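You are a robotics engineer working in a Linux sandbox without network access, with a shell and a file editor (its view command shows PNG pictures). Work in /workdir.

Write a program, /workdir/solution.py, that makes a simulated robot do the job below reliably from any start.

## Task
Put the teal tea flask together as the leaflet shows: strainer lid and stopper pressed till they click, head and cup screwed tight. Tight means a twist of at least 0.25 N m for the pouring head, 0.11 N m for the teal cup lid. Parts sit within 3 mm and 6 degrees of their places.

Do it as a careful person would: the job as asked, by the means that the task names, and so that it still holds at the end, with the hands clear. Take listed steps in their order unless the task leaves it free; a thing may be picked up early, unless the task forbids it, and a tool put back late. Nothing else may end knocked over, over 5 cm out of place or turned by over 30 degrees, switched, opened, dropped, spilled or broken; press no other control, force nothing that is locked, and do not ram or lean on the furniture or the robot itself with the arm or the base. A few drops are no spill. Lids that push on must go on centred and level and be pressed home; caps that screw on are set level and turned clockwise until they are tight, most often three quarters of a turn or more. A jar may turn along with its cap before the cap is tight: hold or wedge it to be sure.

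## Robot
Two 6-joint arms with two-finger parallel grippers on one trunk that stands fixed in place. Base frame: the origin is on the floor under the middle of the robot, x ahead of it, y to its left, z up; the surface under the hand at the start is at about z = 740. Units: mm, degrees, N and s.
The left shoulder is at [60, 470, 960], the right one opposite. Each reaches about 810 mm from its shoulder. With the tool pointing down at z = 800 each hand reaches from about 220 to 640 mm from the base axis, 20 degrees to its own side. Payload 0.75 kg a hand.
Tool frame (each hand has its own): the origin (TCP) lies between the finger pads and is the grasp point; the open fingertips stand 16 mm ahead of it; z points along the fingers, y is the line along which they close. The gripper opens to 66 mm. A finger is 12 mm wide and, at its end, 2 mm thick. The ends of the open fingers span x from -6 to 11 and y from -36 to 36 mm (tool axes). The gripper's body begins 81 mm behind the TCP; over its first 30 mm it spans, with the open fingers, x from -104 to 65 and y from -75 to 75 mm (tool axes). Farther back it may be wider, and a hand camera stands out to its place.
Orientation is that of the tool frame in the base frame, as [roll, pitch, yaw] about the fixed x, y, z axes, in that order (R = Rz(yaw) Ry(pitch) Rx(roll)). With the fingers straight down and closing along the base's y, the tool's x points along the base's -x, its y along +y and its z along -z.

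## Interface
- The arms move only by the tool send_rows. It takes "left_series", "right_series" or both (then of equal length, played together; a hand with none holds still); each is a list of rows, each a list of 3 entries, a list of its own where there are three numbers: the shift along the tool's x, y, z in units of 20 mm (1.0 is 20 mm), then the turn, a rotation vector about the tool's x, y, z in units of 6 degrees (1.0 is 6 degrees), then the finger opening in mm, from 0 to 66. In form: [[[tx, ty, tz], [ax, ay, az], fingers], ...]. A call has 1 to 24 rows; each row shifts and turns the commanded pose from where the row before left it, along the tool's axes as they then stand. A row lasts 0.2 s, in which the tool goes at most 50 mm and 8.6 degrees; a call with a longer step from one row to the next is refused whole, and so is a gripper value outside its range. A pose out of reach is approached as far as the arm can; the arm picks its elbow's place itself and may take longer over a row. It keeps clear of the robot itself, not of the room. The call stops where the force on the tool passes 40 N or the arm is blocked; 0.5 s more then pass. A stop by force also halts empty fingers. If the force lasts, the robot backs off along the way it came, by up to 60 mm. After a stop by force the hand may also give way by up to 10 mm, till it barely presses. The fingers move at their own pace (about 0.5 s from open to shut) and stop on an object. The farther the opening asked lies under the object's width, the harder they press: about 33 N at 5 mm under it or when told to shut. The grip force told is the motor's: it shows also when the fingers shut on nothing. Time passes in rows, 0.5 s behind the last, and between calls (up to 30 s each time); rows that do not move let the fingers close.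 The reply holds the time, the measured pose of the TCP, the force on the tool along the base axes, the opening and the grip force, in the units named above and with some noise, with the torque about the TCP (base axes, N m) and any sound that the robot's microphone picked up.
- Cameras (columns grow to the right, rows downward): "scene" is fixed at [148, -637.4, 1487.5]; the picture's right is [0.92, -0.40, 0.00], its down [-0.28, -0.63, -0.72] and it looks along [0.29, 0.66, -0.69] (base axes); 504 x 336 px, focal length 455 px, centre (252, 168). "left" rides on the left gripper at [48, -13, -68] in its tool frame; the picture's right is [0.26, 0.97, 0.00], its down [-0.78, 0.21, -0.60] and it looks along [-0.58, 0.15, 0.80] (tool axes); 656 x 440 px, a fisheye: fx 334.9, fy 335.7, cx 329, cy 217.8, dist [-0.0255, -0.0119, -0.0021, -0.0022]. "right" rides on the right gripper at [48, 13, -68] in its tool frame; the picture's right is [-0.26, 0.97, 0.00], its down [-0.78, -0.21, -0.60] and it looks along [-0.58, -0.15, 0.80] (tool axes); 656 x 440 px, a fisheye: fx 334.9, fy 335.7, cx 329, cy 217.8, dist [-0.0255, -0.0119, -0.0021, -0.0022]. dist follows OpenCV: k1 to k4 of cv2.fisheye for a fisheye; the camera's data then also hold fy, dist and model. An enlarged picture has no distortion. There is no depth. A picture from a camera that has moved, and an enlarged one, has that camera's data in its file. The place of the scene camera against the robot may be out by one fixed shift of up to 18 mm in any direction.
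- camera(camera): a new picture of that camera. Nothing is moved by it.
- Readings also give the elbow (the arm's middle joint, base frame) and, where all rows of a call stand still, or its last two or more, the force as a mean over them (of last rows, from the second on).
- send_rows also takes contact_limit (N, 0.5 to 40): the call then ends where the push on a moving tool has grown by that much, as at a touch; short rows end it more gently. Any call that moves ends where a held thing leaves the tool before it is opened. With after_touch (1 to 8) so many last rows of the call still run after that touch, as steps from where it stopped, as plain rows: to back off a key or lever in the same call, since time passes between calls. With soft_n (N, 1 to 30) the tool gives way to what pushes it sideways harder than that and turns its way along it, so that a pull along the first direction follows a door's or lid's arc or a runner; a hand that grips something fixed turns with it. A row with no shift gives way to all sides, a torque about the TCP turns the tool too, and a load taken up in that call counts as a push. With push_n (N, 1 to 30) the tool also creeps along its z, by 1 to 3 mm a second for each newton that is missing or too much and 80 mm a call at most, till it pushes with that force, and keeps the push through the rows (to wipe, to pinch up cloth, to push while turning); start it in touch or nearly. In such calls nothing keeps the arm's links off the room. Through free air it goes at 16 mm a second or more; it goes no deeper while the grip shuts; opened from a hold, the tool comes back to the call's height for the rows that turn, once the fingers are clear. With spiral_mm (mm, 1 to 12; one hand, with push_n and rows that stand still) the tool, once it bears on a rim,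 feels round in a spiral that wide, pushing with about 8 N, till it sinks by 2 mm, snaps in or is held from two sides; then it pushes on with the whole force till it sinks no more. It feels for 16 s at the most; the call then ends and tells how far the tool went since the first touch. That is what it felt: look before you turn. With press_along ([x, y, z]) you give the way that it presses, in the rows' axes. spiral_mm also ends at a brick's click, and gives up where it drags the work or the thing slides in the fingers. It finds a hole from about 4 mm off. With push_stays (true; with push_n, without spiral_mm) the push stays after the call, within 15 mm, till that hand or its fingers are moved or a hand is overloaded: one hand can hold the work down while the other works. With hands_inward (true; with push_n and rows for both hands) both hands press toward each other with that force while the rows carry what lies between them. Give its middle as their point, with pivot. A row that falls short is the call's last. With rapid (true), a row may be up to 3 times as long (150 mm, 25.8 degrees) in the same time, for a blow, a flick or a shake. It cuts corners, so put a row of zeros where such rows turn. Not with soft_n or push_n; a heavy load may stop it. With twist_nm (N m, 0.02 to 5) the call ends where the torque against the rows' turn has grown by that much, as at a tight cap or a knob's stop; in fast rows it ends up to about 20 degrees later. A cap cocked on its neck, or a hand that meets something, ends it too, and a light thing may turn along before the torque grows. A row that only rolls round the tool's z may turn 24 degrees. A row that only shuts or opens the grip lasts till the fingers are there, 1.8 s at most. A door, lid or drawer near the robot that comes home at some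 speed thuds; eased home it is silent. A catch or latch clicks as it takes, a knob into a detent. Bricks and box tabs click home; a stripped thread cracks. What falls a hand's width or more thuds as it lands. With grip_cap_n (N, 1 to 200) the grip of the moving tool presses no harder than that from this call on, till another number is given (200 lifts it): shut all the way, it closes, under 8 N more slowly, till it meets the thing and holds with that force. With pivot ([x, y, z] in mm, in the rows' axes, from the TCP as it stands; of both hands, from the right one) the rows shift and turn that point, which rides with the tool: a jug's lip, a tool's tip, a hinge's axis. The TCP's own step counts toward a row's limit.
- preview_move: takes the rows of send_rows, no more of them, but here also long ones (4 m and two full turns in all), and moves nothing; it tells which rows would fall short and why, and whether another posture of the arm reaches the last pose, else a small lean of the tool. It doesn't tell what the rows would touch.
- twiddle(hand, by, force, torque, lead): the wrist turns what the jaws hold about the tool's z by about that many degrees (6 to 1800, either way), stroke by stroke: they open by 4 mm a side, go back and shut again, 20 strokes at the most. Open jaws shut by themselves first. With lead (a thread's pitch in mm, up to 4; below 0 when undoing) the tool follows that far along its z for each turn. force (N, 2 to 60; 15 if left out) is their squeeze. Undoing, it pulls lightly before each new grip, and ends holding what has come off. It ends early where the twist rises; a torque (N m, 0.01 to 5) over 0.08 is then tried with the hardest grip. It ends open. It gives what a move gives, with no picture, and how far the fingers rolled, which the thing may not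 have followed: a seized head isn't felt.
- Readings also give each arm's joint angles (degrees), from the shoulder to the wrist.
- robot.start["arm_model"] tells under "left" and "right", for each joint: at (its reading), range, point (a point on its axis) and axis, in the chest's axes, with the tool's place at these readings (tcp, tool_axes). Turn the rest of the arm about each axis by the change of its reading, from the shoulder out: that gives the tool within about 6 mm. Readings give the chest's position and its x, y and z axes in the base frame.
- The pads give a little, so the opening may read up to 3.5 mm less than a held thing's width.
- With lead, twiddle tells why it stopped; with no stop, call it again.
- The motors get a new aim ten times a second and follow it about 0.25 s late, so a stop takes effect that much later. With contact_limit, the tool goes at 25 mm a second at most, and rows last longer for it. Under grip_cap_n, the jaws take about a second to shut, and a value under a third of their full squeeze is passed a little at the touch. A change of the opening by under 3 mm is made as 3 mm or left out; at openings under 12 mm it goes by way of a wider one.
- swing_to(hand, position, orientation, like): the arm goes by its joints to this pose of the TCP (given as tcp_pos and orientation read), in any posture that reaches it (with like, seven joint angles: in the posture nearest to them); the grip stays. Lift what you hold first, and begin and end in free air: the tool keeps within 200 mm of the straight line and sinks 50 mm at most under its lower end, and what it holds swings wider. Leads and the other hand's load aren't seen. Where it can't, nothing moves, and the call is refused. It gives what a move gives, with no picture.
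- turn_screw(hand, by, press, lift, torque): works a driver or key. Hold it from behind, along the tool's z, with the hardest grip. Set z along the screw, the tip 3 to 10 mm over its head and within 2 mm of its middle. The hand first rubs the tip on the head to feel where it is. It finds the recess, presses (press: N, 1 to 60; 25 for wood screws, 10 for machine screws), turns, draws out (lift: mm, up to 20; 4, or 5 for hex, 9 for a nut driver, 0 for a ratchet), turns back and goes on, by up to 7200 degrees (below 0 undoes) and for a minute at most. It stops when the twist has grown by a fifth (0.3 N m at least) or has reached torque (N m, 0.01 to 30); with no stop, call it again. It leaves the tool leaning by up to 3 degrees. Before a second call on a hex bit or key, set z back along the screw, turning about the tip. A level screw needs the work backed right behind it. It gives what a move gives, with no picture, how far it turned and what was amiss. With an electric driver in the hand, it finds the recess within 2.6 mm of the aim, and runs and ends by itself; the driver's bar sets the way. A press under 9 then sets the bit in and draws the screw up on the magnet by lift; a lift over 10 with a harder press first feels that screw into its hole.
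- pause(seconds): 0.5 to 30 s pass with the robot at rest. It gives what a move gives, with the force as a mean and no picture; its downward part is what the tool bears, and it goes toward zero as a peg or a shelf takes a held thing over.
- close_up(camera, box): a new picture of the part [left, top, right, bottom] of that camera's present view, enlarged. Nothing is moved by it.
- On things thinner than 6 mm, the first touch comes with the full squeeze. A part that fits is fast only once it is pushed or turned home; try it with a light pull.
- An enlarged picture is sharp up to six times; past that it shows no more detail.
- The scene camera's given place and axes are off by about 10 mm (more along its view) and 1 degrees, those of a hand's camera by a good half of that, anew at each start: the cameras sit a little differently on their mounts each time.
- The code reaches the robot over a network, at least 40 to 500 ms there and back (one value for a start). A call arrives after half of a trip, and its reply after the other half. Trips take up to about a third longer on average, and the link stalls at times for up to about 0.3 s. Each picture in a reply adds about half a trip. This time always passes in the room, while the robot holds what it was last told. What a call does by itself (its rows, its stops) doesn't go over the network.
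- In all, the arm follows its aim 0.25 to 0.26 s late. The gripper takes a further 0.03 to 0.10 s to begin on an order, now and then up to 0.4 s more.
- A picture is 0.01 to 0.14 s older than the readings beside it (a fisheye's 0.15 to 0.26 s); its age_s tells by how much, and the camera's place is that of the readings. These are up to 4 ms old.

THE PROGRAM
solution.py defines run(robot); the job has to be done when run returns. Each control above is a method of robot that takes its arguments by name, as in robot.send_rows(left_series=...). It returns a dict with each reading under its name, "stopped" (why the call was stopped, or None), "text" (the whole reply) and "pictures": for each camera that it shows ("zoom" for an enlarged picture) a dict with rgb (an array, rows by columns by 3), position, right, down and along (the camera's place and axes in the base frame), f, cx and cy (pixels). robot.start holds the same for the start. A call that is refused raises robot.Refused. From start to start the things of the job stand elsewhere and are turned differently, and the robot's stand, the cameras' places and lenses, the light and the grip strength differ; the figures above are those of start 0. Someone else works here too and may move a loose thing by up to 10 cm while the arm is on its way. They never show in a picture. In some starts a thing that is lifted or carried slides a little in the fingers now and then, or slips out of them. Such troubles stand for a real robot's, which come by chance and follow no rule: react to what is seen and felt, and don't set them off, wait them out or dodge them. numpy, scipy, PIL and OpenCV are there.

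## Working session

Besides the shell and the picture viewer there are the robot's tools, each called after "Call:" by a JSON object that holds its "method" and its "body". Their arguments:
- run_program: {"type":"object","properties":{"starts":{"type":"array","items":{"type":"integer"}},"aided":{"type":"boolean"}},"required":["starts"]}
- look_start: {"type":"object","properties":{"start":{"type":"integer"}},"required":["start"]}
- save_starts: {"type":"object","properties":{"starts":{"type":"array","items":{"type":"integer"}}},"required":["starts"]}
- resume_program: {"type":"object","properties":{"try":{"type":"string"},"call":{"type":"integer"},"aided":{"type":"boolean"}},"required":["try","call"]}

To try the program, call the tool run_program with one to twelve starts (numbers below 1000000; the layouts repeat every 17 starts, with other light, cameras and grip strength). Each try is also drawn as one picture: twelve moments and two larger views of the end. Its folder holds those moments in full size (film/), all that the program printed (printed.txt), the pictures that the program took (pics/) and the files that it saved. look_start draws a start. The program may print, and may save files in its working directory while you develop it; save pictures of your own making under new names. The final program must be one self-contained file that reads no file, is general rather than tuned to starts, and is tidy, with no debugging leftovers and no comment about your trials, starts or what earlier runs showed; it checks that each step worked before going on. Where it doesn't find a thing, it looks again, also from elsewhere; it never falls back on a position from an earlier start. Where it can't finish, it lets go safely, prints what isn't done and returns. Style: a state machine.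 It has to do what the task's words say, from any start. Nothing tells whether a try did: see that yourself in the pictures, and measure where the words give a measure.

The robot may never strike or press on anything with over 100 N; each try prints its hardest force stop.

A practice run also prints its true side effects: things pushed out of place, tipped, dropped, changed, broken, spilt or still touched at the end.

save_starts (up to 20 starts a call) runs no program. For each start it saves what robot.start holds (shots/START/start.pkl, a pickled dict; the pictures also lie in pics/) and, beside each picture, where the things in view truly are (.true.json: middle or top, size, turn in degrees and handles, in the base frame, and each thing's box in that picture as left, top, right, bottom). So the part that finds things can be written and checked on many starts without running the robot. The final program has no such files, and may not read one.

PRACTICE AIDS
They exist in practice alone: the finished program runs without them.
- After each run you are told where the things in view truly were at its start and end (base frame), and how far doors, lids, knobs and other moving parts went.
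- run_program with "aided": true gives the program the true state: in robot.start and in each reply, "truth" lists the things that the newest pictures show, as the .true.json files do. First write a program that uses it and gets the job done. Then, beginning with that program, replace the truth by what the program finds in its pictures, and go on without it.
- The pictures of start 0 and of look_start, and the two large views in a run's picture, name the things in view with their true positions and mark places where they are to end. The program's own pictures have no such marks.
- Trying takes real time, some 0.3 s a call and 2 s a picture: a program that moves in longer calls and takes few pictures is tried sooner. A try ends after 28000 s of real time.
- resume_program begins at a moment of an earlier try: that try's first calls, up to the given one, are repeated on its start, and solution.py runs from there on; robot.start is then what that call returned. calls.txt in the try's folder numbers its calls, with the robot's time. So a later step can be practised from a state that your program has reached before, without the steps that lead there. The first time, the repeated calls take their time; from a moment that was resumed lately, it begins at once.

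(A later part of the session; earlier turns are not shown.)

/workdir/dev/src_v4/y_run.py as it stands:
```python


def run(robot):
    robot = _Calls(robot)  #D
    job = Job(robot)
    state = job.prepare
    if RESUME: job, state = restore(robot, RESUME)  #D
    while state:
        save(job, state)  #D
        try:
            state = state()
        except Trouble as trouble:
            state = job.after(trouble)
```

```bash
cd /workdir && cat src/b_vision.py src/d_bench.py
```

```text
# -------------------------------------------------------------------- shapes

class Shape:
    """A turned part: its outline as (radius, height) corners, and the corners that show as lines."""

    def __init__(self, outline, lines=()):
        self.outline = np.array(outline, float)
        self.lines = lines
        self.step = np.roll(self.outline, -1, 0) - self.outline
        self.normal = unit(np.c_[self.step[:, 1], -self.step[:, 0]])
        before = np.roll(self.step, 1, 0)
        self.convex = before[:, 0] * self.step[:, 1] - before[:, 1] * self.step[:, 0] > 1e-9
        self.radius, self.height = self.outline.max(0)

    def hides(self, eye, points):
        """Which of the points lie behind the shape as seen from the eye, all in the shape's frame."""
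        length = np.linalg.norm(eye - points, axis=1, keepdims=True)
        ox, oy, oz = points.T[:, :, None]
        dx, dy, dz = ((eye - points) / length).T[:, :, None]
        faces = (self.outline[:, 0] > 0) | (self.step[:, 0] != 0)
        (r0, z0), (dr, dh) = self.outline[faces].T, self.step[faces].T
        flat = np.abs(dh) < 1e-6
        with np.errstate(all="ignore"):
            t = (z0[flat] - oz) / dz
            hits = [(t, (np.hypot(ox + t * dx, oy + t * dy) - r0[flat]) / dr[flat])]
            slope = dr[~flat] / dh[~flat]
            radius = r0[~flat] + slope * (oz - z0[~flat])
            a = dx * dx + dy * dy - (slope * dz) ** 2
            b = ox * dx + oy * dy - radius * slope * dz
            root = np.sqrt(b * b - a * (ox * ox + oy * oy - radius * radius))
            for t in ((root - b) / a, (-root - b) / a):
                hits.append((t, (oz + t * dz - z0[~flat]) / dh[~flat]))
            return np.any([((t > 0.35) & (t < length) & (u > 0) & (u < 1)).any(1) for t, u in hits], 0)

    def edges(self, eye, gap, bevels):
        """Points and tangents of the lines at which the eye would see an edge, hidden or not."""
        away, facing = max(np.hypot(*eye[:2]), 1e-6), np.arctan2(eye[1], eye[0])
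        points, tangents = [], []
        for i, (r, z) in enumerate(self.outline):
            before, after, step = self.normal[i - 1], self.normal[i], self.step[i]
            if r > 0 and (self.convex[i] or i in self.lines):
                a = np.linspace(0, 2 * np.pi, int(2 * np.pi * r / gap) + 4, endpoint=False)
                sight = np.c_[away * np.cos(a - facing) - r, np.full(len(a), eye[2] - z)]
                first, second = sight @ before > 0, sight @ after > 0
                a = a[first | second if bevels or i in self.lines else first != second]
                points.append(np.c_[r * np.cos(a), r * np.sin(a), np.full(len(a), z)])
                tangents.append(np.c_[-np.sin(a), np.cos(a), 0 * a])
            if after[0] > 0.3 and np.hypot(*step) > 2.5:
                cosine = (r - after[1] * (eye[2] - z) / after[0]) / away
                count = int(np.hypot(*step) / gap) + 1
                line = self.outline[i] + ((np.arange(count) + 0.5) / count)[:, None] * step
                for a in facing + np.arccos(cosine) * np.array([1, -1]) if abs(cosine) < 1 else ():
                    outward = np.array([np.cos(a), np.sin(a)])
                    points.append(np.c_[line[:, :1] * outward, line[:, 1]])
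                    tangents.append(np.tile(unit(np.r_[step[0] * outward, step[1]]), (count, 1)))
        return np.vstack(points), np.vstack(tangents)


class Stack:
    """Shapes on one axis, each at its height, that count as one shape."""

    def __init__(self, members):
        self.members = members
        self.radius = max(shape.radius for shape, _ in members)
        self.height = max(shape.height + height for shape, height in members)

    def hides(self, eye, points):
        return np.any([shape.hides(eye - height * UP, points - height * UP) for shape, height in self.members], 0)

    def edges(self, eye, gap, bevels):
        found = [(*shape.edges(eye - height * UP, gap, bevels), height) for shape, height in self.members]
        return np.vstack([points + height * UP for points, _, height in found]), np.vstack([f[1] for f in found])


def tube(outer, inner, height, bevel, lines=()):
    return Shape([(inner + bevel, 0), (outer - bevel, 0), (outer, bevel), (outer, height - bevel),
                  (outer - bevel, height), (inner + bevel, height), (inner, height - bevel),
                  (inner, bevel)], lines)


SHAPES = {
    "flask body": Shape([(0, 0), (27.5, 0), (28.95, 1.45), (28.95, 8.75), (27.5, 10.2), (26, 10.2), (26, 98.9),
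                         (24.8, 100.1), (21.2, 100.1), (21.2, 123.15), (20.3, 124.1), (18.85, 124.1),
                         (17.9, 123.15), (17.9, 10), (0, 10)], (5, 8, 12)),
    "grip sleeve": tube(29.55, 26.4, 50.1, 0.9, (3, 6)),
    "orange seal": tube(26.3, 21.9, 4.5, 0.7),
    "carry ring": tube(27.6, 21.95, 6, 0.7),
    "leaf basket": Shape([(0, 0), (16, 0), (16.75, 0.75), (16.75, 49.75), (19.8, 49.75), (20.55, 50.5),
                          (20.55, 59.1), (19.8, 59.85), (15.3, 59.85), (14.55, 59.1), (14.55, 3), (0, 3)], (9,)),
    "strainer lid": Shape([(0, 0), (13.4, 0), (13.9, 0.5), (13.9, 5.9), (19.8, 5.9), (20.55, 6.6), (20.55, 8.2),
                           (19.8, 8.95), (6.5, 8.95), (6.5, 19.95), (5.5, 20.95), (0, 20.95)], (8,)),
    "pouring head": Shape([(0, 0), (28.3, 0), (29, 0.7), (29, 15.45), (28.3, 16.15), (24.95, 16.15),
                           (24.95, 47.25), (23.9, 48.25), (12, 48.25), (10.95, 47.2), (10.95, 10), (0, 10)], (9,)),
    "red stopper": Shape([(0, 0), (9.3, 0), (10.1, 0.8), (10.1, 6.4), (14, 6.4), (15, 7.4), (15, 17.45),
                          (14, 18.45), (0, 18.45)]),
    "cup lid": Shape([(0, 0), (28.55, 0), (29.05, 0.5), (29.05, 4.8), (29.05, 49), (27.05, 51), (0, 51)], (3,)),
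}


class Solid:
    """A shape at a place: the middle of its underside, and its axis."""

    def __init__(self, shape, foot, axis=UP):
        self.shape, self.foot, self.axis = shape, np.array(foot, float), unit(np.array(axis, float))
        across = unit(np.cross(self.axis, [1, 0, 0] if abs(self.axis[0]) < 0.8 else [0, 1, 0]))
        self.frame = np.c_[across, np.cross(self.axis, across), self.axis]
        self.middle = self.at(shape.height / 2)
        self.score = 0.0

    def at(self, height):
        return self.foot + self.axis * height

    def carried(self, p, R):
        """The same solid after the frame in which it is given has gone to p, R."""
        return Solid(self.shape, p + R @ self.foot, R @ self.axis)

    def within(self, p, R):
        return self.carried(-R.T @ p, R.T)

    def moved(self, shift, lean=(0, 0)):
        axis = turn(self.frame[:, :2] @ lean) @ self.axis
        return Solid(self.shape, self.middle + shift - axis * self.shape.height / 2, axis)

    def hides(self, eye, points):
        return self.shape.hides((eye - self.foot) @ self.frame, (points - self.foot) @ self.frame)

    def contour(self, eye, gap=1.5, bevels=False):
        """Points and tangents of the edges that the eye sees."""
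        eye = (eye - self.foot) @ self.frame
        points, tangents = self.shape.edges(eye, gap, bevels)
        shown = ~self.shape.hides(eye, points)
        return points[shown] @ self.frame.T + self.foot, tangents[shown] @ self.frame.T


class Block:
    """A convex body that may stand in the way of a look."""

    def __init__(self, corners):
        self.planes = ConvexHull(corners).equations

    def hides(self, eye, points):
        start = points @ self.planes[:, :3].T + self.planes[:, 3]
        change = self.planes[:, :3] @ eye + self.planes[:, 3] - start
        with np.errstate(all="ignore"):
            t = -start / change
        enter = np.where(change < 0, t, 0).max(1).clip(0)
        return enter < np.where(change > 0, t, 1).min(1).clip(None, 1)


# -------------------------------------------------------------------- vision

MAP_BORDER = 200
FIT_STAGES = ((14, 6), (10, 4), (8, 2.5), (5, 1.5), (4, 1), (3, 0.7))    # reach and softness in pixels


class View:
    """A picture with its camera's place and axes, and the bodies that may hide things in it."""

    def __init__(self, picture, eye, axes, screens=()):
        self.picture, self.eye, self.axes, self.screens = picture, eye, axes, list(screens)
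        self.f, self.maps = picture["f"], {}
        self.image = cv2.GaussianBlur(16 * np.sqrt(picture["rgb"].astype(np.float32) + 6), (0, 0), 0.8)

    def project(self, points):
        x, y, z = ((np.atleast_2d(points) - self.eye) @ self.axes.T).T
        lens = self.picture
        if "dist" in lens:
            r = np.hypot(x, y) + 1e-9
            angle = np.arctan2(r, z)
            scale = angle * np.polyval([*lens["dist"][::-1], 1], angle ** 2) / r
        else:
            scale = 1 / np.maximum(z, 1)
        return np.c_[lens["cx"] + self.f * scale * x, lens["cy"] + lens.get("fy", self.f) * scale * y] - 0.5

    def inside(self, pixels, margin=4):
        size = np.array(self.image.shape[1::-1])
        return ((pixels > margin) & (pixels < size - 1 - margin)).all(-1)

    def shows(self, points):
        shown = self.inside(self.project(points))
        for screen in self.screens:
            shown &= ~screen.hides(self.eye, points)
        return shown

    def sample(self, pixels, image=None):
        pixels = pixels.astype(np.float32)
        return cv2.remap(self.image if image is None else image, pixels[..., 0], pixels[..., 1],
                         cv2.INTER_LINEAR, borderMode=cv2.BORDER_REPLICATE)

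    def trace(self, points, tangents):
        """Pixels of edge points, and the directions along and across the edge there."""
        pixels = self.project(points)
        along = unit(self.project(points + 0.05 * tangents) - pixels)
        return pixels, along, np.c_[along[:, 1], -along[:, 0]]

    def edges(self, points, tangents, motions, reach):
        """Picture edges across each point: their offsets, their weights, and how motions shift the point."""
        pixels, along, across = self.trace(points, tangents)
        offsets = np.arange(-reach - 2, reach + 2.1, 0.5)
        grid = pixels[:, None] + offsets[None, :, None] * across[:, None]
        profile = sum(self.sample(grid + k * along[:, None]) for k in (-3, -1.5, 0, 1.5, 3)) / 5
        slope = 2 * np.linalg.norm(gaussian_filter1d(profile, 1.2, axis=1, order=1), axis=2)
        left, mid, right = slope[:, 3:-5], slope[:, 4:-4], slope[:, 5:-3]
        peak = (mid > left) & (mid >= right) & (mid > 1.5)
        places = offsets[4:-4] + peak * 0.25 * (left - right) / np.minimum(left - 2 * mid + right, -1e-6)
        rates = [((self.project(points + 1e-3 * m) - pixels) * across).sum(1) * 1e3 for m in motions]
        return places, peak * mid / (mid + 6), np.array(rates).T

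    def edge_maps(self, shrink):
        """For twelve directions, how clearly an edge lies across that direction at each pixel."""
        if shrink not in self.maps:
            small = cv2.resize(self.image, None, fx=1 / shrink, fy=1 / shrink, interpolation=cv2.INTER_AREA)
            gx, gy = cv2.Sobel(small, cv2.CV_32F, 1, 0) / 8, cv2.Sobel(small, cv2.CV_32F, 0, 1) / 8
            size = np.sqrt((gx * gx + gy * gy).sum(2)) + 1e-3
            shares = [np.linalg.norm(gx * np.cos(a) + gy * np.sin(a), axis=2) / size
                      for a in np.arange(12, dtype=np.float32) * np.pi / 12]
            self.maps[shrink] = [np.pad(cv2.GaussianBlur(s ** 6 * size / (size + 4), (0, 0), 0.8), MAP_BORDER)
                                 for s in shares]
        return self.maps[shrink]

    def colours(self, points):
        """Redness, blueness and brightness at these points, as logarithms."""
        red, green, blue = 2 * np.log(self.sample(self.project(points)[None])[0].T)
        return np.c_[red - green, blue - green, green]


def snap(places, weights, rates, width, prior, offset):
    """The small motion that lays model edges on picture edges, and the share of points that then fit."""
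    motion = np.zeros(rates.shape[1])
    for _ in range(5):
        near = weights * np.exp(-0.5 * ((places - (rates @ motion)[:, None]) / width) ** 2)
        total = near.sum(1)
        trust = total / (total + 0.15) * near.max(1)
        pulled = rates.T * trust / (10 * width ** 2)
        motion = np.linalg.solve(pulled @ rates + np.diag(prior),
                                 pulled @ ((near * places).sum(1) / (total + 1e-9)) - prior * offset)
    near = weights * np.exp(-0.5 * (places - (rates @ motion)[:, None]) ** 2)
    return motion, (near.max(1) > 0.2).mean()


def visible_contour(view, solid, gap=1.5, bevels=False):
    points, tangents = solid.contour(view.eye, gap, bevels)
    shown = view.shows(points)
    return points[shown], tangents[shown]


def search(view, solid, span, depth=0.075):
    """Slides the solid across the picture by up to span, and nearer or farther, to where it matches best."""
    points, tangents = visible_contour(view, solid, 2.5)
    if len(points) < 12:
        return solid.moved(np.zeros(3))
    pixels, _, across = view.trace(points, tangents)
    bins = np.round(np.arctan2(across[:, 1], across[:, 0]) / np.pi * 12).astype(int) % 12
    centre = view.project(solid.middle)[0]
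    rates = (view.project(solid.middle + 0.1 * np.eye(3)) - centre).T * 10
    sharpness = np.linalg.norm(rates, 2)
    shrink = int(np.clip(0.7 * sharpness, 1, 4))
    maps, reach = view.edge_maps(shrink), min(int(span * sharpness / shrink) + 1, MAP_BORDER - 60)
    best = (-1, 1, np.zeros(2))
    for scale in np.arange(1 - depth, 1.001 + depth, 0.025):
        cells = np.round((centre + (pixels - centre) * scale + 0.5) / shrink - 0.5).astype(int) + MAP_BORDER
        total = sum(maps[k][y - reach:y + reach + 1, x - reach:x + reach + 1] for (x, y), k in zip(cells, bins))
        if total.max() > best[0]:
            best = (total.max(), scale, np.array(np.unravel_index(total.argmax(), total.shape))[::-1] - reach)
    match, scale, shift = best
    ray = solid.middle - view.eye
    found = solid.moved((ray + np.linalg.pinv(rates, 1e-3) @ shift * shrink) / scale - ray)
    found.score = match / len(points)
    return found


def fit(view, solid, slack, farthest=14):
    """Lays the solid's edges on the picture's, from so many pixels off; its axis may be off by slack degrees."""
    first_axis, score, enlarged = solid.axis, 0.0, "dist" not in view.picture
    prior = np.r_[0.01, 0.01, 0.01, np.full(2, np.radians(slack) ** -2)]
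    for reach, width in (stage for stage in FIT_STAGES if stage[0] <= farthest):
        points, tangents = visible_contour(view, solid, bevels=enlarged)
        if len(points) < 20:
            score = 0.0
            break
        motions = [*np.eye(3), *(np.cross(solid.frame[:, k], points - solid.middle) for k in (0, 1))]
        offset = np.r_[0, 0, 0, np.cross(first_axis, solid.axis) @ solid.frame[:, :2]]
        motion, score = snap(*view.edges(points, tangents, motions, reach), width, prior, offset)
        solid = solid.moved(motion[:3], motion[3:])
    solid.score = score
    return solid


def locate(view, solid, span, slack):
    """The best fit of a solid that lies within span of where it is expected."""
    rough = search(view, solid, span)
    ray = rough.middle - view.eye
    return max((fit(view, rough.moved(ray * share), slack) for share in (-0.025, 0, 0.025)), key=lambda s: s.score)


# ------------------------------------------------------- what stands where

REST_TOP = TABLE + 12
ERROR_SIZES = np.array([1.2, 0.8, 0.8, 3.0, 1.5, 4.0, 0.8, 0.8, 1.5, 0.6, 0.6])


class Mark:
    """A part that stands upright and untouched on a level of known height."""

    def __init__(self, shape, foot, level):
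        self.solid = Solid(shape, [foot[0], foot[1], level])


class Sighting:
    """A solid as an arm's camera saw it; it is kept in the tool frame, so it follows the calibration."""

    def __init__(self, view, solid):
        self.arm, self.q, self.score = view.arm, view.q, solid.score
        self.seen, self.enlarged = solid.within(*self.arm.pose(self.q)), "dist" not in view.picture

    def foot_on(self, level):
        """Where the solid stands if it stands on this level."""
        p, R = self.arm.pose(self.q)
        eye = p + R @ (CAMERA_PLACE[self.arm.side] + self.arm.mount[:3])
        ray, half = p + R @ self.seen.middle - eye, self.seen.shape.height / 2
        return eye + ray * (level + half - eye[2]) / ray[2] - half * UP

    def terms(self, mark):
        """The miss against a mark in units of doubt, and how the arm's errors and the mark's place change it."""
        arm, q, sagging = self.arm, self.q, [1, 2, 4]
        p, R = arm.pose(q)
        solid = self.seen.carried(p, R)
        _, _, points, axes = chain(arm.side, q + arm.offsets(q))
        points = np.vstack([points, points[sagging], p, p])
        axes = np.radians(np.vstack([axes, axes[sagging] * gravity_levers(arm.side, q)[sagging, None], R.T[:2]]))
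        ray = solid.middle - p - R @ CAMERA_PLACE[arm.side]
        along, far = np.outer(unit(ray), unit(ray)), np.linalg.norm(ray)
        depth_doubt, lean_doubt = (0.004, 1) if self.enlarged else (0.15, 6)
        weight = (np.eye(3) - along) / (0.4 + 0.0015 * far) + along / (0.4 + depth_doubt * far)
        upright = np.eye(3)[:2] / np.radians((0.3 + 20 / solid.shape.height) * lean_doubt)
        miss = np.r_[weight @ (solid.middle - mark.solid.middle), upright @ solid.axis]
        rates = np.vstack([weight @ np.cross(axes, solid.middle - points).T, upright @ np.cross(axes, solid.axis).T])
        return miss, rates, np.vstack([-weight[:, :2], np.zeros((2, 2))])


def calibrate(arms, pairs, tolerances=(3, 3)):
    """Finds the errors of both arms' readings, and the marks' places, from pairs of sighting and mark."""
    marks = list(dict.fromkeys(mark for _, mark in pairs))
    prior = np.r_[np.tile(ERROR_SIZES ** -2.0, 2), np.full(2 * len(marks), 1e-6)]
    for tolerance in tolerances:
        normal = np.diag(prior)
        pull = prior * np.concatenate([*(arm.errors for arm in arms), np.zeros(2 * len(marks))])
        for sighting, mark in pairs:
            miss, by_errors, by_place = sighting.terms(mark)
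            rates = np.zeros((5, len(prior)))
            first, spot = 11 * arms.index(sighting.arm), 22 + 2 * marks.index(mark)
            rates[:, first:first + 11], rates[:, spot:spot + 2] = by_errors, by_place
            trust = 1 / (1 + miss @ miss / tolerance ** 2)
            normal += trust * rates.T @ rates
            pull += trust * rates.T @ miss
        step = -np.linalg.solve(normal, pull)
        for arm, change in zip(arms, step[:22].reshape(2, 11)):
            arm.errors += change
        for mark, shift in zip(marks, step[22:].reshape(-1, 2)):
            mark.solid = mark.solid.moved(np.r_[shift, 0])


# For each part a circle on its surface (radius, height), and its colour there against the table's.
PAINT = {"flask body": ((26, 90), (-0.7, 0.17, -0.57)), "grip sleeve": ((28, 50.1), (-0.05, 0.06, 0.1)),
         "orange seal": ((24, 4.5), (0.44, -0.39, -0.37)), "carry ring": ((24.7, 6), (-0.1, 0.22, -0.78)),
         "leaf basket": ((17.5, 60), (-0.15, 0.24, -0.1)), "strainer lid": ((14, 9), (-0.13, 0.23, -0.1)),
         "pouring head": ((17.5, 48.3), (-0.15, 0.26, -0.94)), "red stopper": ((8, 18.5), (1.03, 0.19, -1.1)),
         "cup lid": ((16, 51), (-1.0, 0.24, -0.25))}
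LOOP = np.array([[x, y * side, 4] for x, y in ((29, 14), (33, 14), (38, 14), (43, 13.7), (49, 10.7), (53, 5))
                 for side in (-1, 1)])
FIELD = np.array([[x, y, TABLE] for x in range(225, 740, 45) for y in range(-495, 500, 45)])


def colour_miss(colours, name):
    """How far colours, taken against the table's, lie from this part's; up to 3 is usual."""
    usual = PAINT[name][1]
    return np.linalg.norm((colours - usual) / [0.04 + 0.2 * abs(usual[0]), 0.04 + 0.15 * abs(usual[1]), 0.25], axis=-1)


def detect(view, name, shape, level, raised=0):
    """Upright solids in a whole picture that have this shape and, so far raised, this part's colour."""
    radius, height = np.add(PAINT[name][0], (0, raised))
    near = FIELD[view.inside(view.project(FIELD), -20) & (np.linalg.norm(FIELD - view.eye, axis=1) < 540)]
    table_colour = np.median(view.colours(near[view.shows(near) & (near[:, 0] < 620)]), 0)
    patch = np.array([[x, y, level - TABLE + height] for x in range(-39, 40, 3) for y in range(-39, 40, 3)])
    rough = [search(view, Solid(shape, [*spot[:2], level]), 30, 0.025) for spot in near
             if (colour_miss(view.colours(spot + patch) - table_colour, name) < 2.5).sum() > 10]

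    def likeness(solid):
        points = solid.at(height) + radius * CIRCLE
        points = points[view.shows(points) & ~solid.hides(view.eye, points)]
        if len(points) < 3 or abs(solid.foot[2] - level) > 55:
            return 0
        miss = colour_miss(np.median(view.colours(points), 0) - table_colour, name)
        return solid.score * view.shows(solid.contour(view.eye, 3)[0]).mean() * np.exp(-(miss / 4) ** 4)

    found = [fit(view, search(view, solid, 12, 0.05), 1.5, 8) for solid in sorted(rough, key=likeness)[-4:]]
    for solid in found:
        solid.score = likeness(solid)
    return [solid for solid in found if solid.score > 0.6]


def loop_direction(view, ring):
    """The way in which the carry ring's loop points."""
    own = np.median(view.colours(ring.at(6) + 24.7 * CIRCLE), 0)

    def unlikeness(yaw):
        points = ring.foot + LOOP @ spin(2, yaw).T
        miss = np.linalg.norm((view.colours(points) - own) / [0.1, 0.1, 0.4], axis=1)
        return np.where(view.shows(points), miss.clip(0, 3), 1.8).sum()

    return spin(2, min(range(0, 360, 4), key=unlikeness))[:, 0]


def agree(detections, levels, reach):
    """For each part, the place on which most views agree within reach, and their sightings of it."""
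    groups = []
    for name, views in detections.items():
        feet = {sighting: sighting.foot_on(levels[name]) for sightings in views for sighting in sightings}
        for foot in feet.values():
            near = [[s for s in sightings if np.linalg.norm(feet[s] - foot) < reach] for sightings in views]
            group = [sightings[0] for sightings in near if sightings]
            groups.append((sum((s.score - 0.55) ** 2 for s in group), name, np.median([feet[s] for s in group], 0), group))
    chosen = {}
    for support, name, foot, group in sorted(groups, key=lambda g: -g[0]):
        if name not in chosen and support > 0.05 and all(np.linalg.norm(foot - f) > 35 for f, _ in chosen.values()):
            chosen[name] = foot, group
    return chosen
```

```bash
cd /workdir && cat src/e_plan.py src/y_run.py dev/devlog.py dev/expL.py
```

```text
# ------------------------------------------------------------------ planning

# tips: height of the fingertips on the part; width: what they grip there, with so many newtons; wall: how far
# beside its axis they grip. Then three heights of its underside over the table: where it meets the flask,
# where it is let go and where it belongs.
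Part = namedtuple("Part", "tips width grip wall entry letgo seat")
FLASK, SEAL, CARRY_RING = "flask body", "orange seal", "carry ring"
PARTS = {FLASK: Part(108, 42.4, 30, 0, 0, 0, 0),
         "grip sleeve": Part(36, 59, 12, 0, 100, 9, 10),
         SEAL: Part(2.1, 4.4, 12, 24.1, 124.1, 120.2, 100),
         CARRY_RING: Part(1, 55, 20, 0, 124.1, 103, 104),
         "leaf basket": Part(51.5, 41, 14, 0, 124, 72.5, 74),
         "strainer lid": Part(11, 13, 25, 0, 134, 127.5, 127.8),
         "pouring head": Part(31, 49.8, 25, 0, 134, 113.5, 110.3),
         "red stopper": Part(9, 30, 25, 0, 158.5, 151.5, 152),
         "cup lid": Part(34, 58, 15, 0, 158.5, 129, 126.6)}
ORDER = list(PARTS)
# Rings, and the slope at which they are hooked over the neck.
RINGS = {SEAL: 0.3, CARRY_RING: 0.2}
# Parts that click: the opening of the fingers that press them, and the height of the face that they press on.
CLICKS = {"strainer lid": (21, 9), "red stopper": (12, 18.5)}
# Caps: the twist in N m that makes them tight, and the grips with which they are run down and tightened.
CAPS = {"pouring head": (0.25, 12, 30), "cup lid": (0.11, 8, 25)}
LEAD, SPARE_TWIST = 3.0, 0.16

# Ways in which a part may lie cocked on the neck: how much lower, how far aside and how steeply.
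COCKED = ((1, 0.5, 0.12), (4.5, 1, 0.27), (6, 2, 0.47), (7.5, 3.3, 0.7))
PITCHES = (0, 9, 18, 27, 36)
STANDOFF = 65.0
STATIONS = [np.array([x, y, TABLE]) for x in (280, 305, 330) for y in range(-120, 121, 20)]
SPARE_PLACES = [np.array([x, y, TABLE]) for x in range(280, 490, 40) for y in range(-360, 361, 40)]
GAP = 55.0              # the room that a part needs round its axis where it is put down
STAND_EDGE = 197.0      # a low hand has to stay this far ahead of the robot's middle
HOLD_HEIGHT, HOLD_POINT = 74.0, TIPS - [0, 0, 5]
HAND = np.array([[x, y, z] for x in np.linspace(-104, 65, 6) for y in np.linspace(-75, 75, 5) for z in (-81, -125)]
                + [[x, y, -58] for x in (30, 66) for y in (-36, 0, 36)]
                + [point for which in (-1, 1) for piece in (FINGER, FINGER_ROOT, (FINGER + FINGER[1]) / 2)
                   for point in finger_points(piece, which, OPEN)])
Grip = namedtuple("Grip", "score arm R pitch")
NO_GRIP = Grip(-100, None, None, 0)


def stack(step):
    """The flask as it is before this step of the job."""
    return Stack([(SHAPES[name], PARTS[name].seat) for name in ORDER[:max(step, 1)]])


def clearance(points, posts):
    """The least gap between points and upright posts given as rows of x, y, radius and top."""
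    posts = np.reshape(posts, (-1, 4))
    beside = np.linalg.norm(points[:, None, :2] - posts[:, :2], axis=2) - posts[:, 2]
    return np.maximum(beside, points[:, 2:] - posts[:, 3]).min(initial=1e3)


def outward(arm, place, pitch):
    """The tool's axes for working at a place with the wrist unrolled."""
    return leaning(heading(place - SHOULDER[arm.side]), pitch)


def serves(arm, place, pitch):
    """Whether the fingertips reach this place, and some way round it."""
    R = outward(arm, place, pitch)
    return arm.solve(place + 8 * unit(-R[:, 0] * [1, 1, 0]) - R @ TIPS, R) is not None


def grip_point(arm, part, pitch):
    """Where the part's axis passes the level of the fingertips' lower corners, in the tool frame."""
    sine, cosine = np.sin(np.radians(pitch)), np.cos(np.radians(pitch))
    return TIPS + [5 * sine * sine, part.wall * SIGN[arm.side], 5 * sine * cosine]


def room_along(arm, path, R, posts, farthest=0.0):
    """The hand's least gap on a path: to posts, to the robot's stand, and to where the leaflet may lean."""
    if any(arm.solve(spot, R) is None for spot in path):
        return -1
    points = np.vstack([HAND @ R.T + spot for spot in path])
    out, high = points[:, 0], points[:, 2] - TABLE
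    return min(clearance(points, posts), np.maximum(out - STAND_EDGE, high - 110).min() + 5,
               (max(600, farthest + 25) + 0.364 * high - out).min())


class Layout(namedtuple("Layout", "arms step feet rest loop")):
    """The table before a step of the job: where the flask and the loose parts stand, and the rings' rest."""

    def moved(self, name, foot):
        return self._replace(feet={**self.feet, name: foot})

    def loose(self):
        return [name for name in ORDER[max(self.step, 1):] if name in self.feet]

    def posts(self, *but):
        """What stands on the table, but for the named parts; the flask's wide post covers the ring's loop."""
        posts = [[*self.feet[name][:2], SHAPES[name].radius, self.feet[name][2] + SHAPES[name].height]
                 for name in self.loose() if name not in but]
        if FLASK not in but:
            posts.append([*self.feet[FLASK][:2], 30, TABLE + stack(self.step).height])
            posts += [[*self.feet[FLASK][:2], 57, TABLE + 110]] * (self.step > ORDER.index(CARRY_RING))
        on_rest = any(self.feet[name][2] > TABLE for name in but if name in self.feet)
        return posts if on_rest else posts + self.rest

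    def crowd(self, station):
        """The loose parts that leave the flask no room at this station."""
        return [name for name in self.loose()
                if np.linalg.norm((self.feet[name] - station)[:2]) < SHAPES[name].radius + GAP]

    def grip(self, name, station=None, lying=None):
        """How a part is best taken, so that the same grip brings it to the station; it may lie on the flask."""
        part, solid, best = PARTS[name], lying or Solid(SHAPES[name], self.feet[name]), NO_GRIP
        posts = self.posts(name, FLASK) if lying else self.posts(name)
        lean = toward(solid.axis) if tilt(solid.axis) > 4 else np.eye(3)
        height = part.tips + (stack(self.step).height + 30 if self.step else 70)
        goal = (solid.foot if station is None else station) + height * UP
        for arm in self.arms:
            for pitch in PITCHES:
                toll = pitch * {SEAL: 0.8, CARRY_RING: 0.5}.get(name, 0.25)
                if best.score > 30 - toll or not serves(arm, goal, pitch):
                    continue
                for yaw in range(0, 360, 10):
                    R = lean @ leaning(yaw, pitch)
                    p = solid.at(part.tips) - R @ grip_point(arm, part, pitch)
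                    if arm.solve(p, R) is None or (name == CARRY_RING and abs(R[:, 1] @ self.loop) > 0.45):
                        continue
                    if name == SEAL and R[2, 1] * SIGN[arm.side] > 0.1 - 0.9 * np.radians(tilt(solid.axis)):
                        continue    # a cocked seal is pinched at its high side
                    path = [p, p - STANDOFF / 2 * R[:, 2], p - STANDOFF * R[:, 2], p + 70 * UP]
                    room = room_along(arm, path, R, posts, solid.foot[0] + solid.shape.radius)
                    if room <= 0:
                        continue
                    joints = np.abs([arm.solve(spot, R) for spot in path])
                    score = (min(room, 22) + min(room, 8) - toll - 0.04 * joints[:, 5].max()
                             - 0.1 * joints[:, 3].max() - 0.6 * max(36 - joints[:, 2].min(), 0))
                    if joints[:, 3].max() < 75 and score > best.score:
                        best = Grip(score, arm, R, pitch)
        return best

    def hold(self):
        """How one hand best holds the flask from the side while the other one turns this step's cap."""
        foot, posts, best = self.feet[FLASK], self.posts(FLASK, ORDER[self.step]), NO_GRIP
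        for holder, turner in (self.arms, self.arms[::-1]):
            for swerve in range(-20, 41, 5) if serves(turner, foot + 205 * UP, 0) else ():
                R = leaning(heading(foot - SHOULDER[holder.side]) - swerve * SIGN[holder.side], 85)
                path = [foot + HOLD_HEIGHT * UP - R @ HOLD_POINT - back * R[:, 2] for back in (0, 40, 80)]
                room = room_along(holder, path, R, posts)
                margin = min((HAND @ R.T + spot)[:, 0].min() for spot in path) - STAND_EDGE
                score = 14 + min(room, margin, 16) - 0.25 * abs(swerve)
                if min(room, margin) > 2 and score > best.score:
                    best = Grip(score, holder, R, 85)
        return best

    def rate(self, station):
        """How well the rest of the job would go with the flask at this station, once there is room there."""
        layout, scores = self, []
        if not self.step:
            crowd = self.crowd(station)
            if set(crowd) & set(RINGS) or clearance(station[None], self.rest) < GAP:
                return -np.inf
            layout = self._replace(feet={name: foot for name, foot in self.feet.items() if name not in crowd})
            scores = [self.grip(name).score - 15 for name in crowd]
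            if station is not self.feet[FLASK]:
                scores.append(layout.grip(FLASK, station).score - 5)
        for step in range(max(self.step, 1), len(ORDER)):
            layout = layout.moved(FLASK, station)._replace(step=step)
            if ORDER[step] in layout.feet:
                scores.append(layout.grip(ORDER[step], station).score)
            if ORDER[step] in CAPS:
                scores.append(layout.hold().score)
        return sum(score - 30 for score in scores) + 2 * min(scores)


def run(robot):
    robot = _Calls(robot)  #D
    if RESUME: return dev_run(*restore(robot, which_state(robot)))  #D
    job = Job(robot)
    state = job.prepare
    return dev_run(job, state)  #D
    while state:
        try:
            state = state()
        except Trouble as trouble:
            state = job.after(trouble)


# ---- development helpers
import time as _time
np.set_printoptions(linewidth=220, suppress=True, precision=2)
_LOG = open("log.txt", "w"); _N = [0]; _T0 = _time.time()
def log(*a):
    print("%4.0f" % (_time.time() - _T0), *[round(float(x), 2) if isinstance(x, (float, np.floating)) else x for x in a], file=_LOG, flush=True)
def sounds(arm):
    return [l for l in arm.reply["text"].splitlines() if "sound" in l.lower() or "click" in l.lower() or "hear" in l.lower()]
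def shot(view, solids, label=""):
    im = np.ascontiguousarray(view.picture["rgb"]).copy()
    for s in solids:
        pts = visible_contour(view, s, 2.5)[0]
        for u in view.project(pts) if len(pts) else ():
            cv2.circle(im, (int(round(u[0])), int(round(u[1]))), 1, (255, 255, 0), -1)
    _N[0] += 1
    cv2.putText(im, "%d %s" % (_N[0], label), (4, 24), 0, .8, (0, 255, 0), 2, cv2.LINE_AA)
    cv2.imwrite("s%03d.jpg" % _N[0], im[:, :, ::-1]); log("      [pic %d]" % _N[0], label)
RESUME = None
class _Calls:
    """counts the robot's calls"""
    def __init__(self, robot): self._r = robot; self.n = 0; self.start = robot.start; self.Refused = robot.Refused
    def __getattr__(self, k):
        f = getattr(self._r, k)
        def g(*a, **kw):
            self.n += 1
            return f(*a, **kw)
        return g
def save(job, state):
    import pickle, copy
    names = {id(v): k for k, v in SHAPES.items()}
    d = dict(arms=[{k: v for k, v in vars(a).items() if k not in ("robot", "reply")} for a in job.arms], marks={k: m.solid.foot for k, m in job.marks.items()},
             top=job.top and (job.top.foot, job.top.axis), state=state.__name__, held=job.held and (job.held.foot, job.held.axis), arm=job.arm and job.arm.side,
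             plain={k: v for k, v in vars(job).items() if k not in ("robot", "arms", "marks", "pairs", "held", "arm", "top") and "Solid" not in repr(v) and "Arm" not in repr(v)})
    marks = list(dict.fromkeys(m for _, m in job.pairs))
    d["pairs"] = [(s.arm.side, s.q, s.score, s.enlarged, s.seen.foot, s.seen.axis, s.seen.shape.height, marks.index(m), m.solid.foot) for s, m in job.pairs]
    d["live"] = {k: marks.index(m) for k, m in job.marks.items() if m in marks}
    pickle.dump(d, open("st%04d.pkl" % job.robot.n, "wb")); log("-- call", job.robot.n, state.__name__)
def restore(robot, path):
    import pickle, types
    d = pickle.load(open(path, "rb")); n = int(path[-8:-4])
    fake = types.SimpleNamespace(start={**robot.start, "pictures": {a["side"]: a["lens"] for a in d["arms"]}})
    for a in d["arms"]:
        fake.start.setdefault(a["side"] + "_joint angles", np.zeros(7))
        for k, v in (("_tcp_pos", np.zeros(3)), ("_gripper_width", 0), ("_contact_force", np.zeros(3)), ("_torque", np.zeros(3))): fake.start.setdefault(a["side"] + k, v)
    job = Job(fake); job.robot = robot; robot.n = n; vars(job).update(d["plain"]); by = {}
    for a, v in zip(job.arms, d["arms"]): vars(a).update(v); a.robot = robot; by[a.side] = a
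    job.arm = by.get(d["arm"]); job.held = d["held"] and Solid(SHAPES[job.name], *d["held"]); marks = {}; job.top = d["top"] and Solid(SHAPES[job.name], *d["top"])
    for side, q, score, enl, foot, axis, h, i, mf in d["pairs"]:
        sh = tube(20, 10, h, .5); s = Sighting.__new__(Sighting); s.arm, s.q, s.score, s.enlarged, s.seen = by[side], q, score, enl, Solid(sh, foot, axis)
        job.pairs.append((s, marks.setdefault(i, Mark(sh, mf, mf[2]))))
    for k, f in d["marks"].items():
        job.marks[k] = marks[d["live"][k]] if k in d["live"] else Mark(SHAPES[k], f, f[2])
        job.marks[k].solid = Solid(stack(job.step) if k == FLASK and k not in d["live"] else job.marks[k].solid.shape if k == FLASK else SHAPES[k], f)
    return job, getattr(job, d["state"])
KEEP = []
def keep(job, view, solid):
    import pickle
    names = {id(v): k for k, v in SHAPES.items()}
    if solid is None: solid = Solid(SHAPES[FLASK], [0, 0, 0])
    what = names.get(id(solid.shape)) or [(names[id(s)], h) for s, h in solid.shape.members]
    pic = dict(view.picture); pic["rgb"] = cv2.imencode(".jpg", pic["rgb"], [1, 97, cv2.IMWRITE_JPEG_SAMPLING_FACTOR, cv2.IMWRITE_JPEG_SAMPLING_FACTOR_444])[1]
    KEEP.append(dict(n=_N[0], what=what, pic=pic, side=view.arm.side, q=view.q, errors=view.arm.errors.copy(), mount=view.arm.mount.copy(), width=view.arm.width,
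                     foot=solid.foot, axis=solid.axis, score=solid.score, step=job.step))
    pickle.dump(KEEP, open("views.pkl", "wb"))

HACK = None
def which_state(robot):
    """RESUME = list of 'run:call'; picks the one whose time matches"""
    best = []
    for r in RESUME:
        run, n = r.split(":"); d = "/workdir/runs/" + run
        t = [float(l.split()[1]) for l in open(d + "/calls.txt") if l.split()[0] == n][0]
        best.append((abs(t - robot.start.get("t", t)), d + "/st%04d.pkl" % int(n)))
    log("resume", min(best), robot.start.get("t")); WHICH[:] = [min(best)[1]]
    return min(best)[1]
WHICH = []
def dev_run(job, state):
    if HACK: state = HACK(job, state) or state
    while state:
        save(job, state)
        try:
            state = state()
        except Trouble as trouble:
            state = job.after(trouble)
import random
def HACK(job,state):
    rnd=random.Random(int(abs(job.robot.start["left_tcp_pos"][0])*10+job.robot.start["right_tcp_pos"][1]*100))
    def plan(self):
        seal, ring = (self.marks[name].solid.foot for name in RINGS)
        self.loop = unit((ring - seal) * [1, 1, 0])
        self.rest = [[*(seal + self.loop * along)[:2], 21, REST_TOP + 6] for along in range(-15, 135, 20)]
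        self.station=np.array([300,0,TABLE])
        names=ORDER[1:]; rnd.shuffle(names)
        for i,name in enumerate(names+[FLASK]):
            self.errand=name
            try:
                self.take(); arm=self.arm; p,R=arm.pose()
                if i%2 and name not in RINGS:
                    ang=rnd.choice([45,60,75]); done=False
                    for k in range(30):
                        yaw=rnd.uniform(0,360); R2=spin(2,yaw)@spin(1,ang)@spin(2,-yaw)@R
                        if arm.solve(p+20*UP,R2) is not None and room_along(arm,[p+20*UP],R2,self.layout().posts(name))>10:
                            arm.swing(arm.joints_for(p+20*UP,R2)); done=True; break
                    log("DROP",name,"tilted",ang,done); arm.set_grip(min(arm.width+10,OPEN))
                else:
                    h=rnd.choice([0,0,50,100]); v=np.array([rnd.uniform(-30,30),rnd.uniform(-30,30),h])*(h>0)
                    if h: arm.glide(self.over(arm,p+v,R,0),R,step=25,rest=0)
                    p,R=arm.pose(); arm.grip=min(arm.width+4,OPEN); log("DROP",name,"straight",h)
                    arm.glide(self.over(arm,p+30*UP,R,0),R)
                self.held=None
            except Trouble as t: log("T",t)
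            try: self.held=None; self.clear_hands()
            except Trouble as t: log("T",t)
        KEEP.clear()
        for arm in self.arms:
            sign = SIGN[arm.side]; arm.set_grip(OPEN)
            for x, y, z, yaw, pitch in LOOKOUTS:
                arm.swing(arm.joints_for(np.array([x, y * sign, z], float), leaning(yaw * sign, pitch)))
                arm.send([], 2); keep(self, arm.overview(), None)
            self.park(arm)
        self.errand=None
        import pickle; pickle.dump(self.robot.camera(camera="scene").get("truth"),open("truth.pkl","wb"))
        save(self,self.survey)
    Job.plan=plan
```

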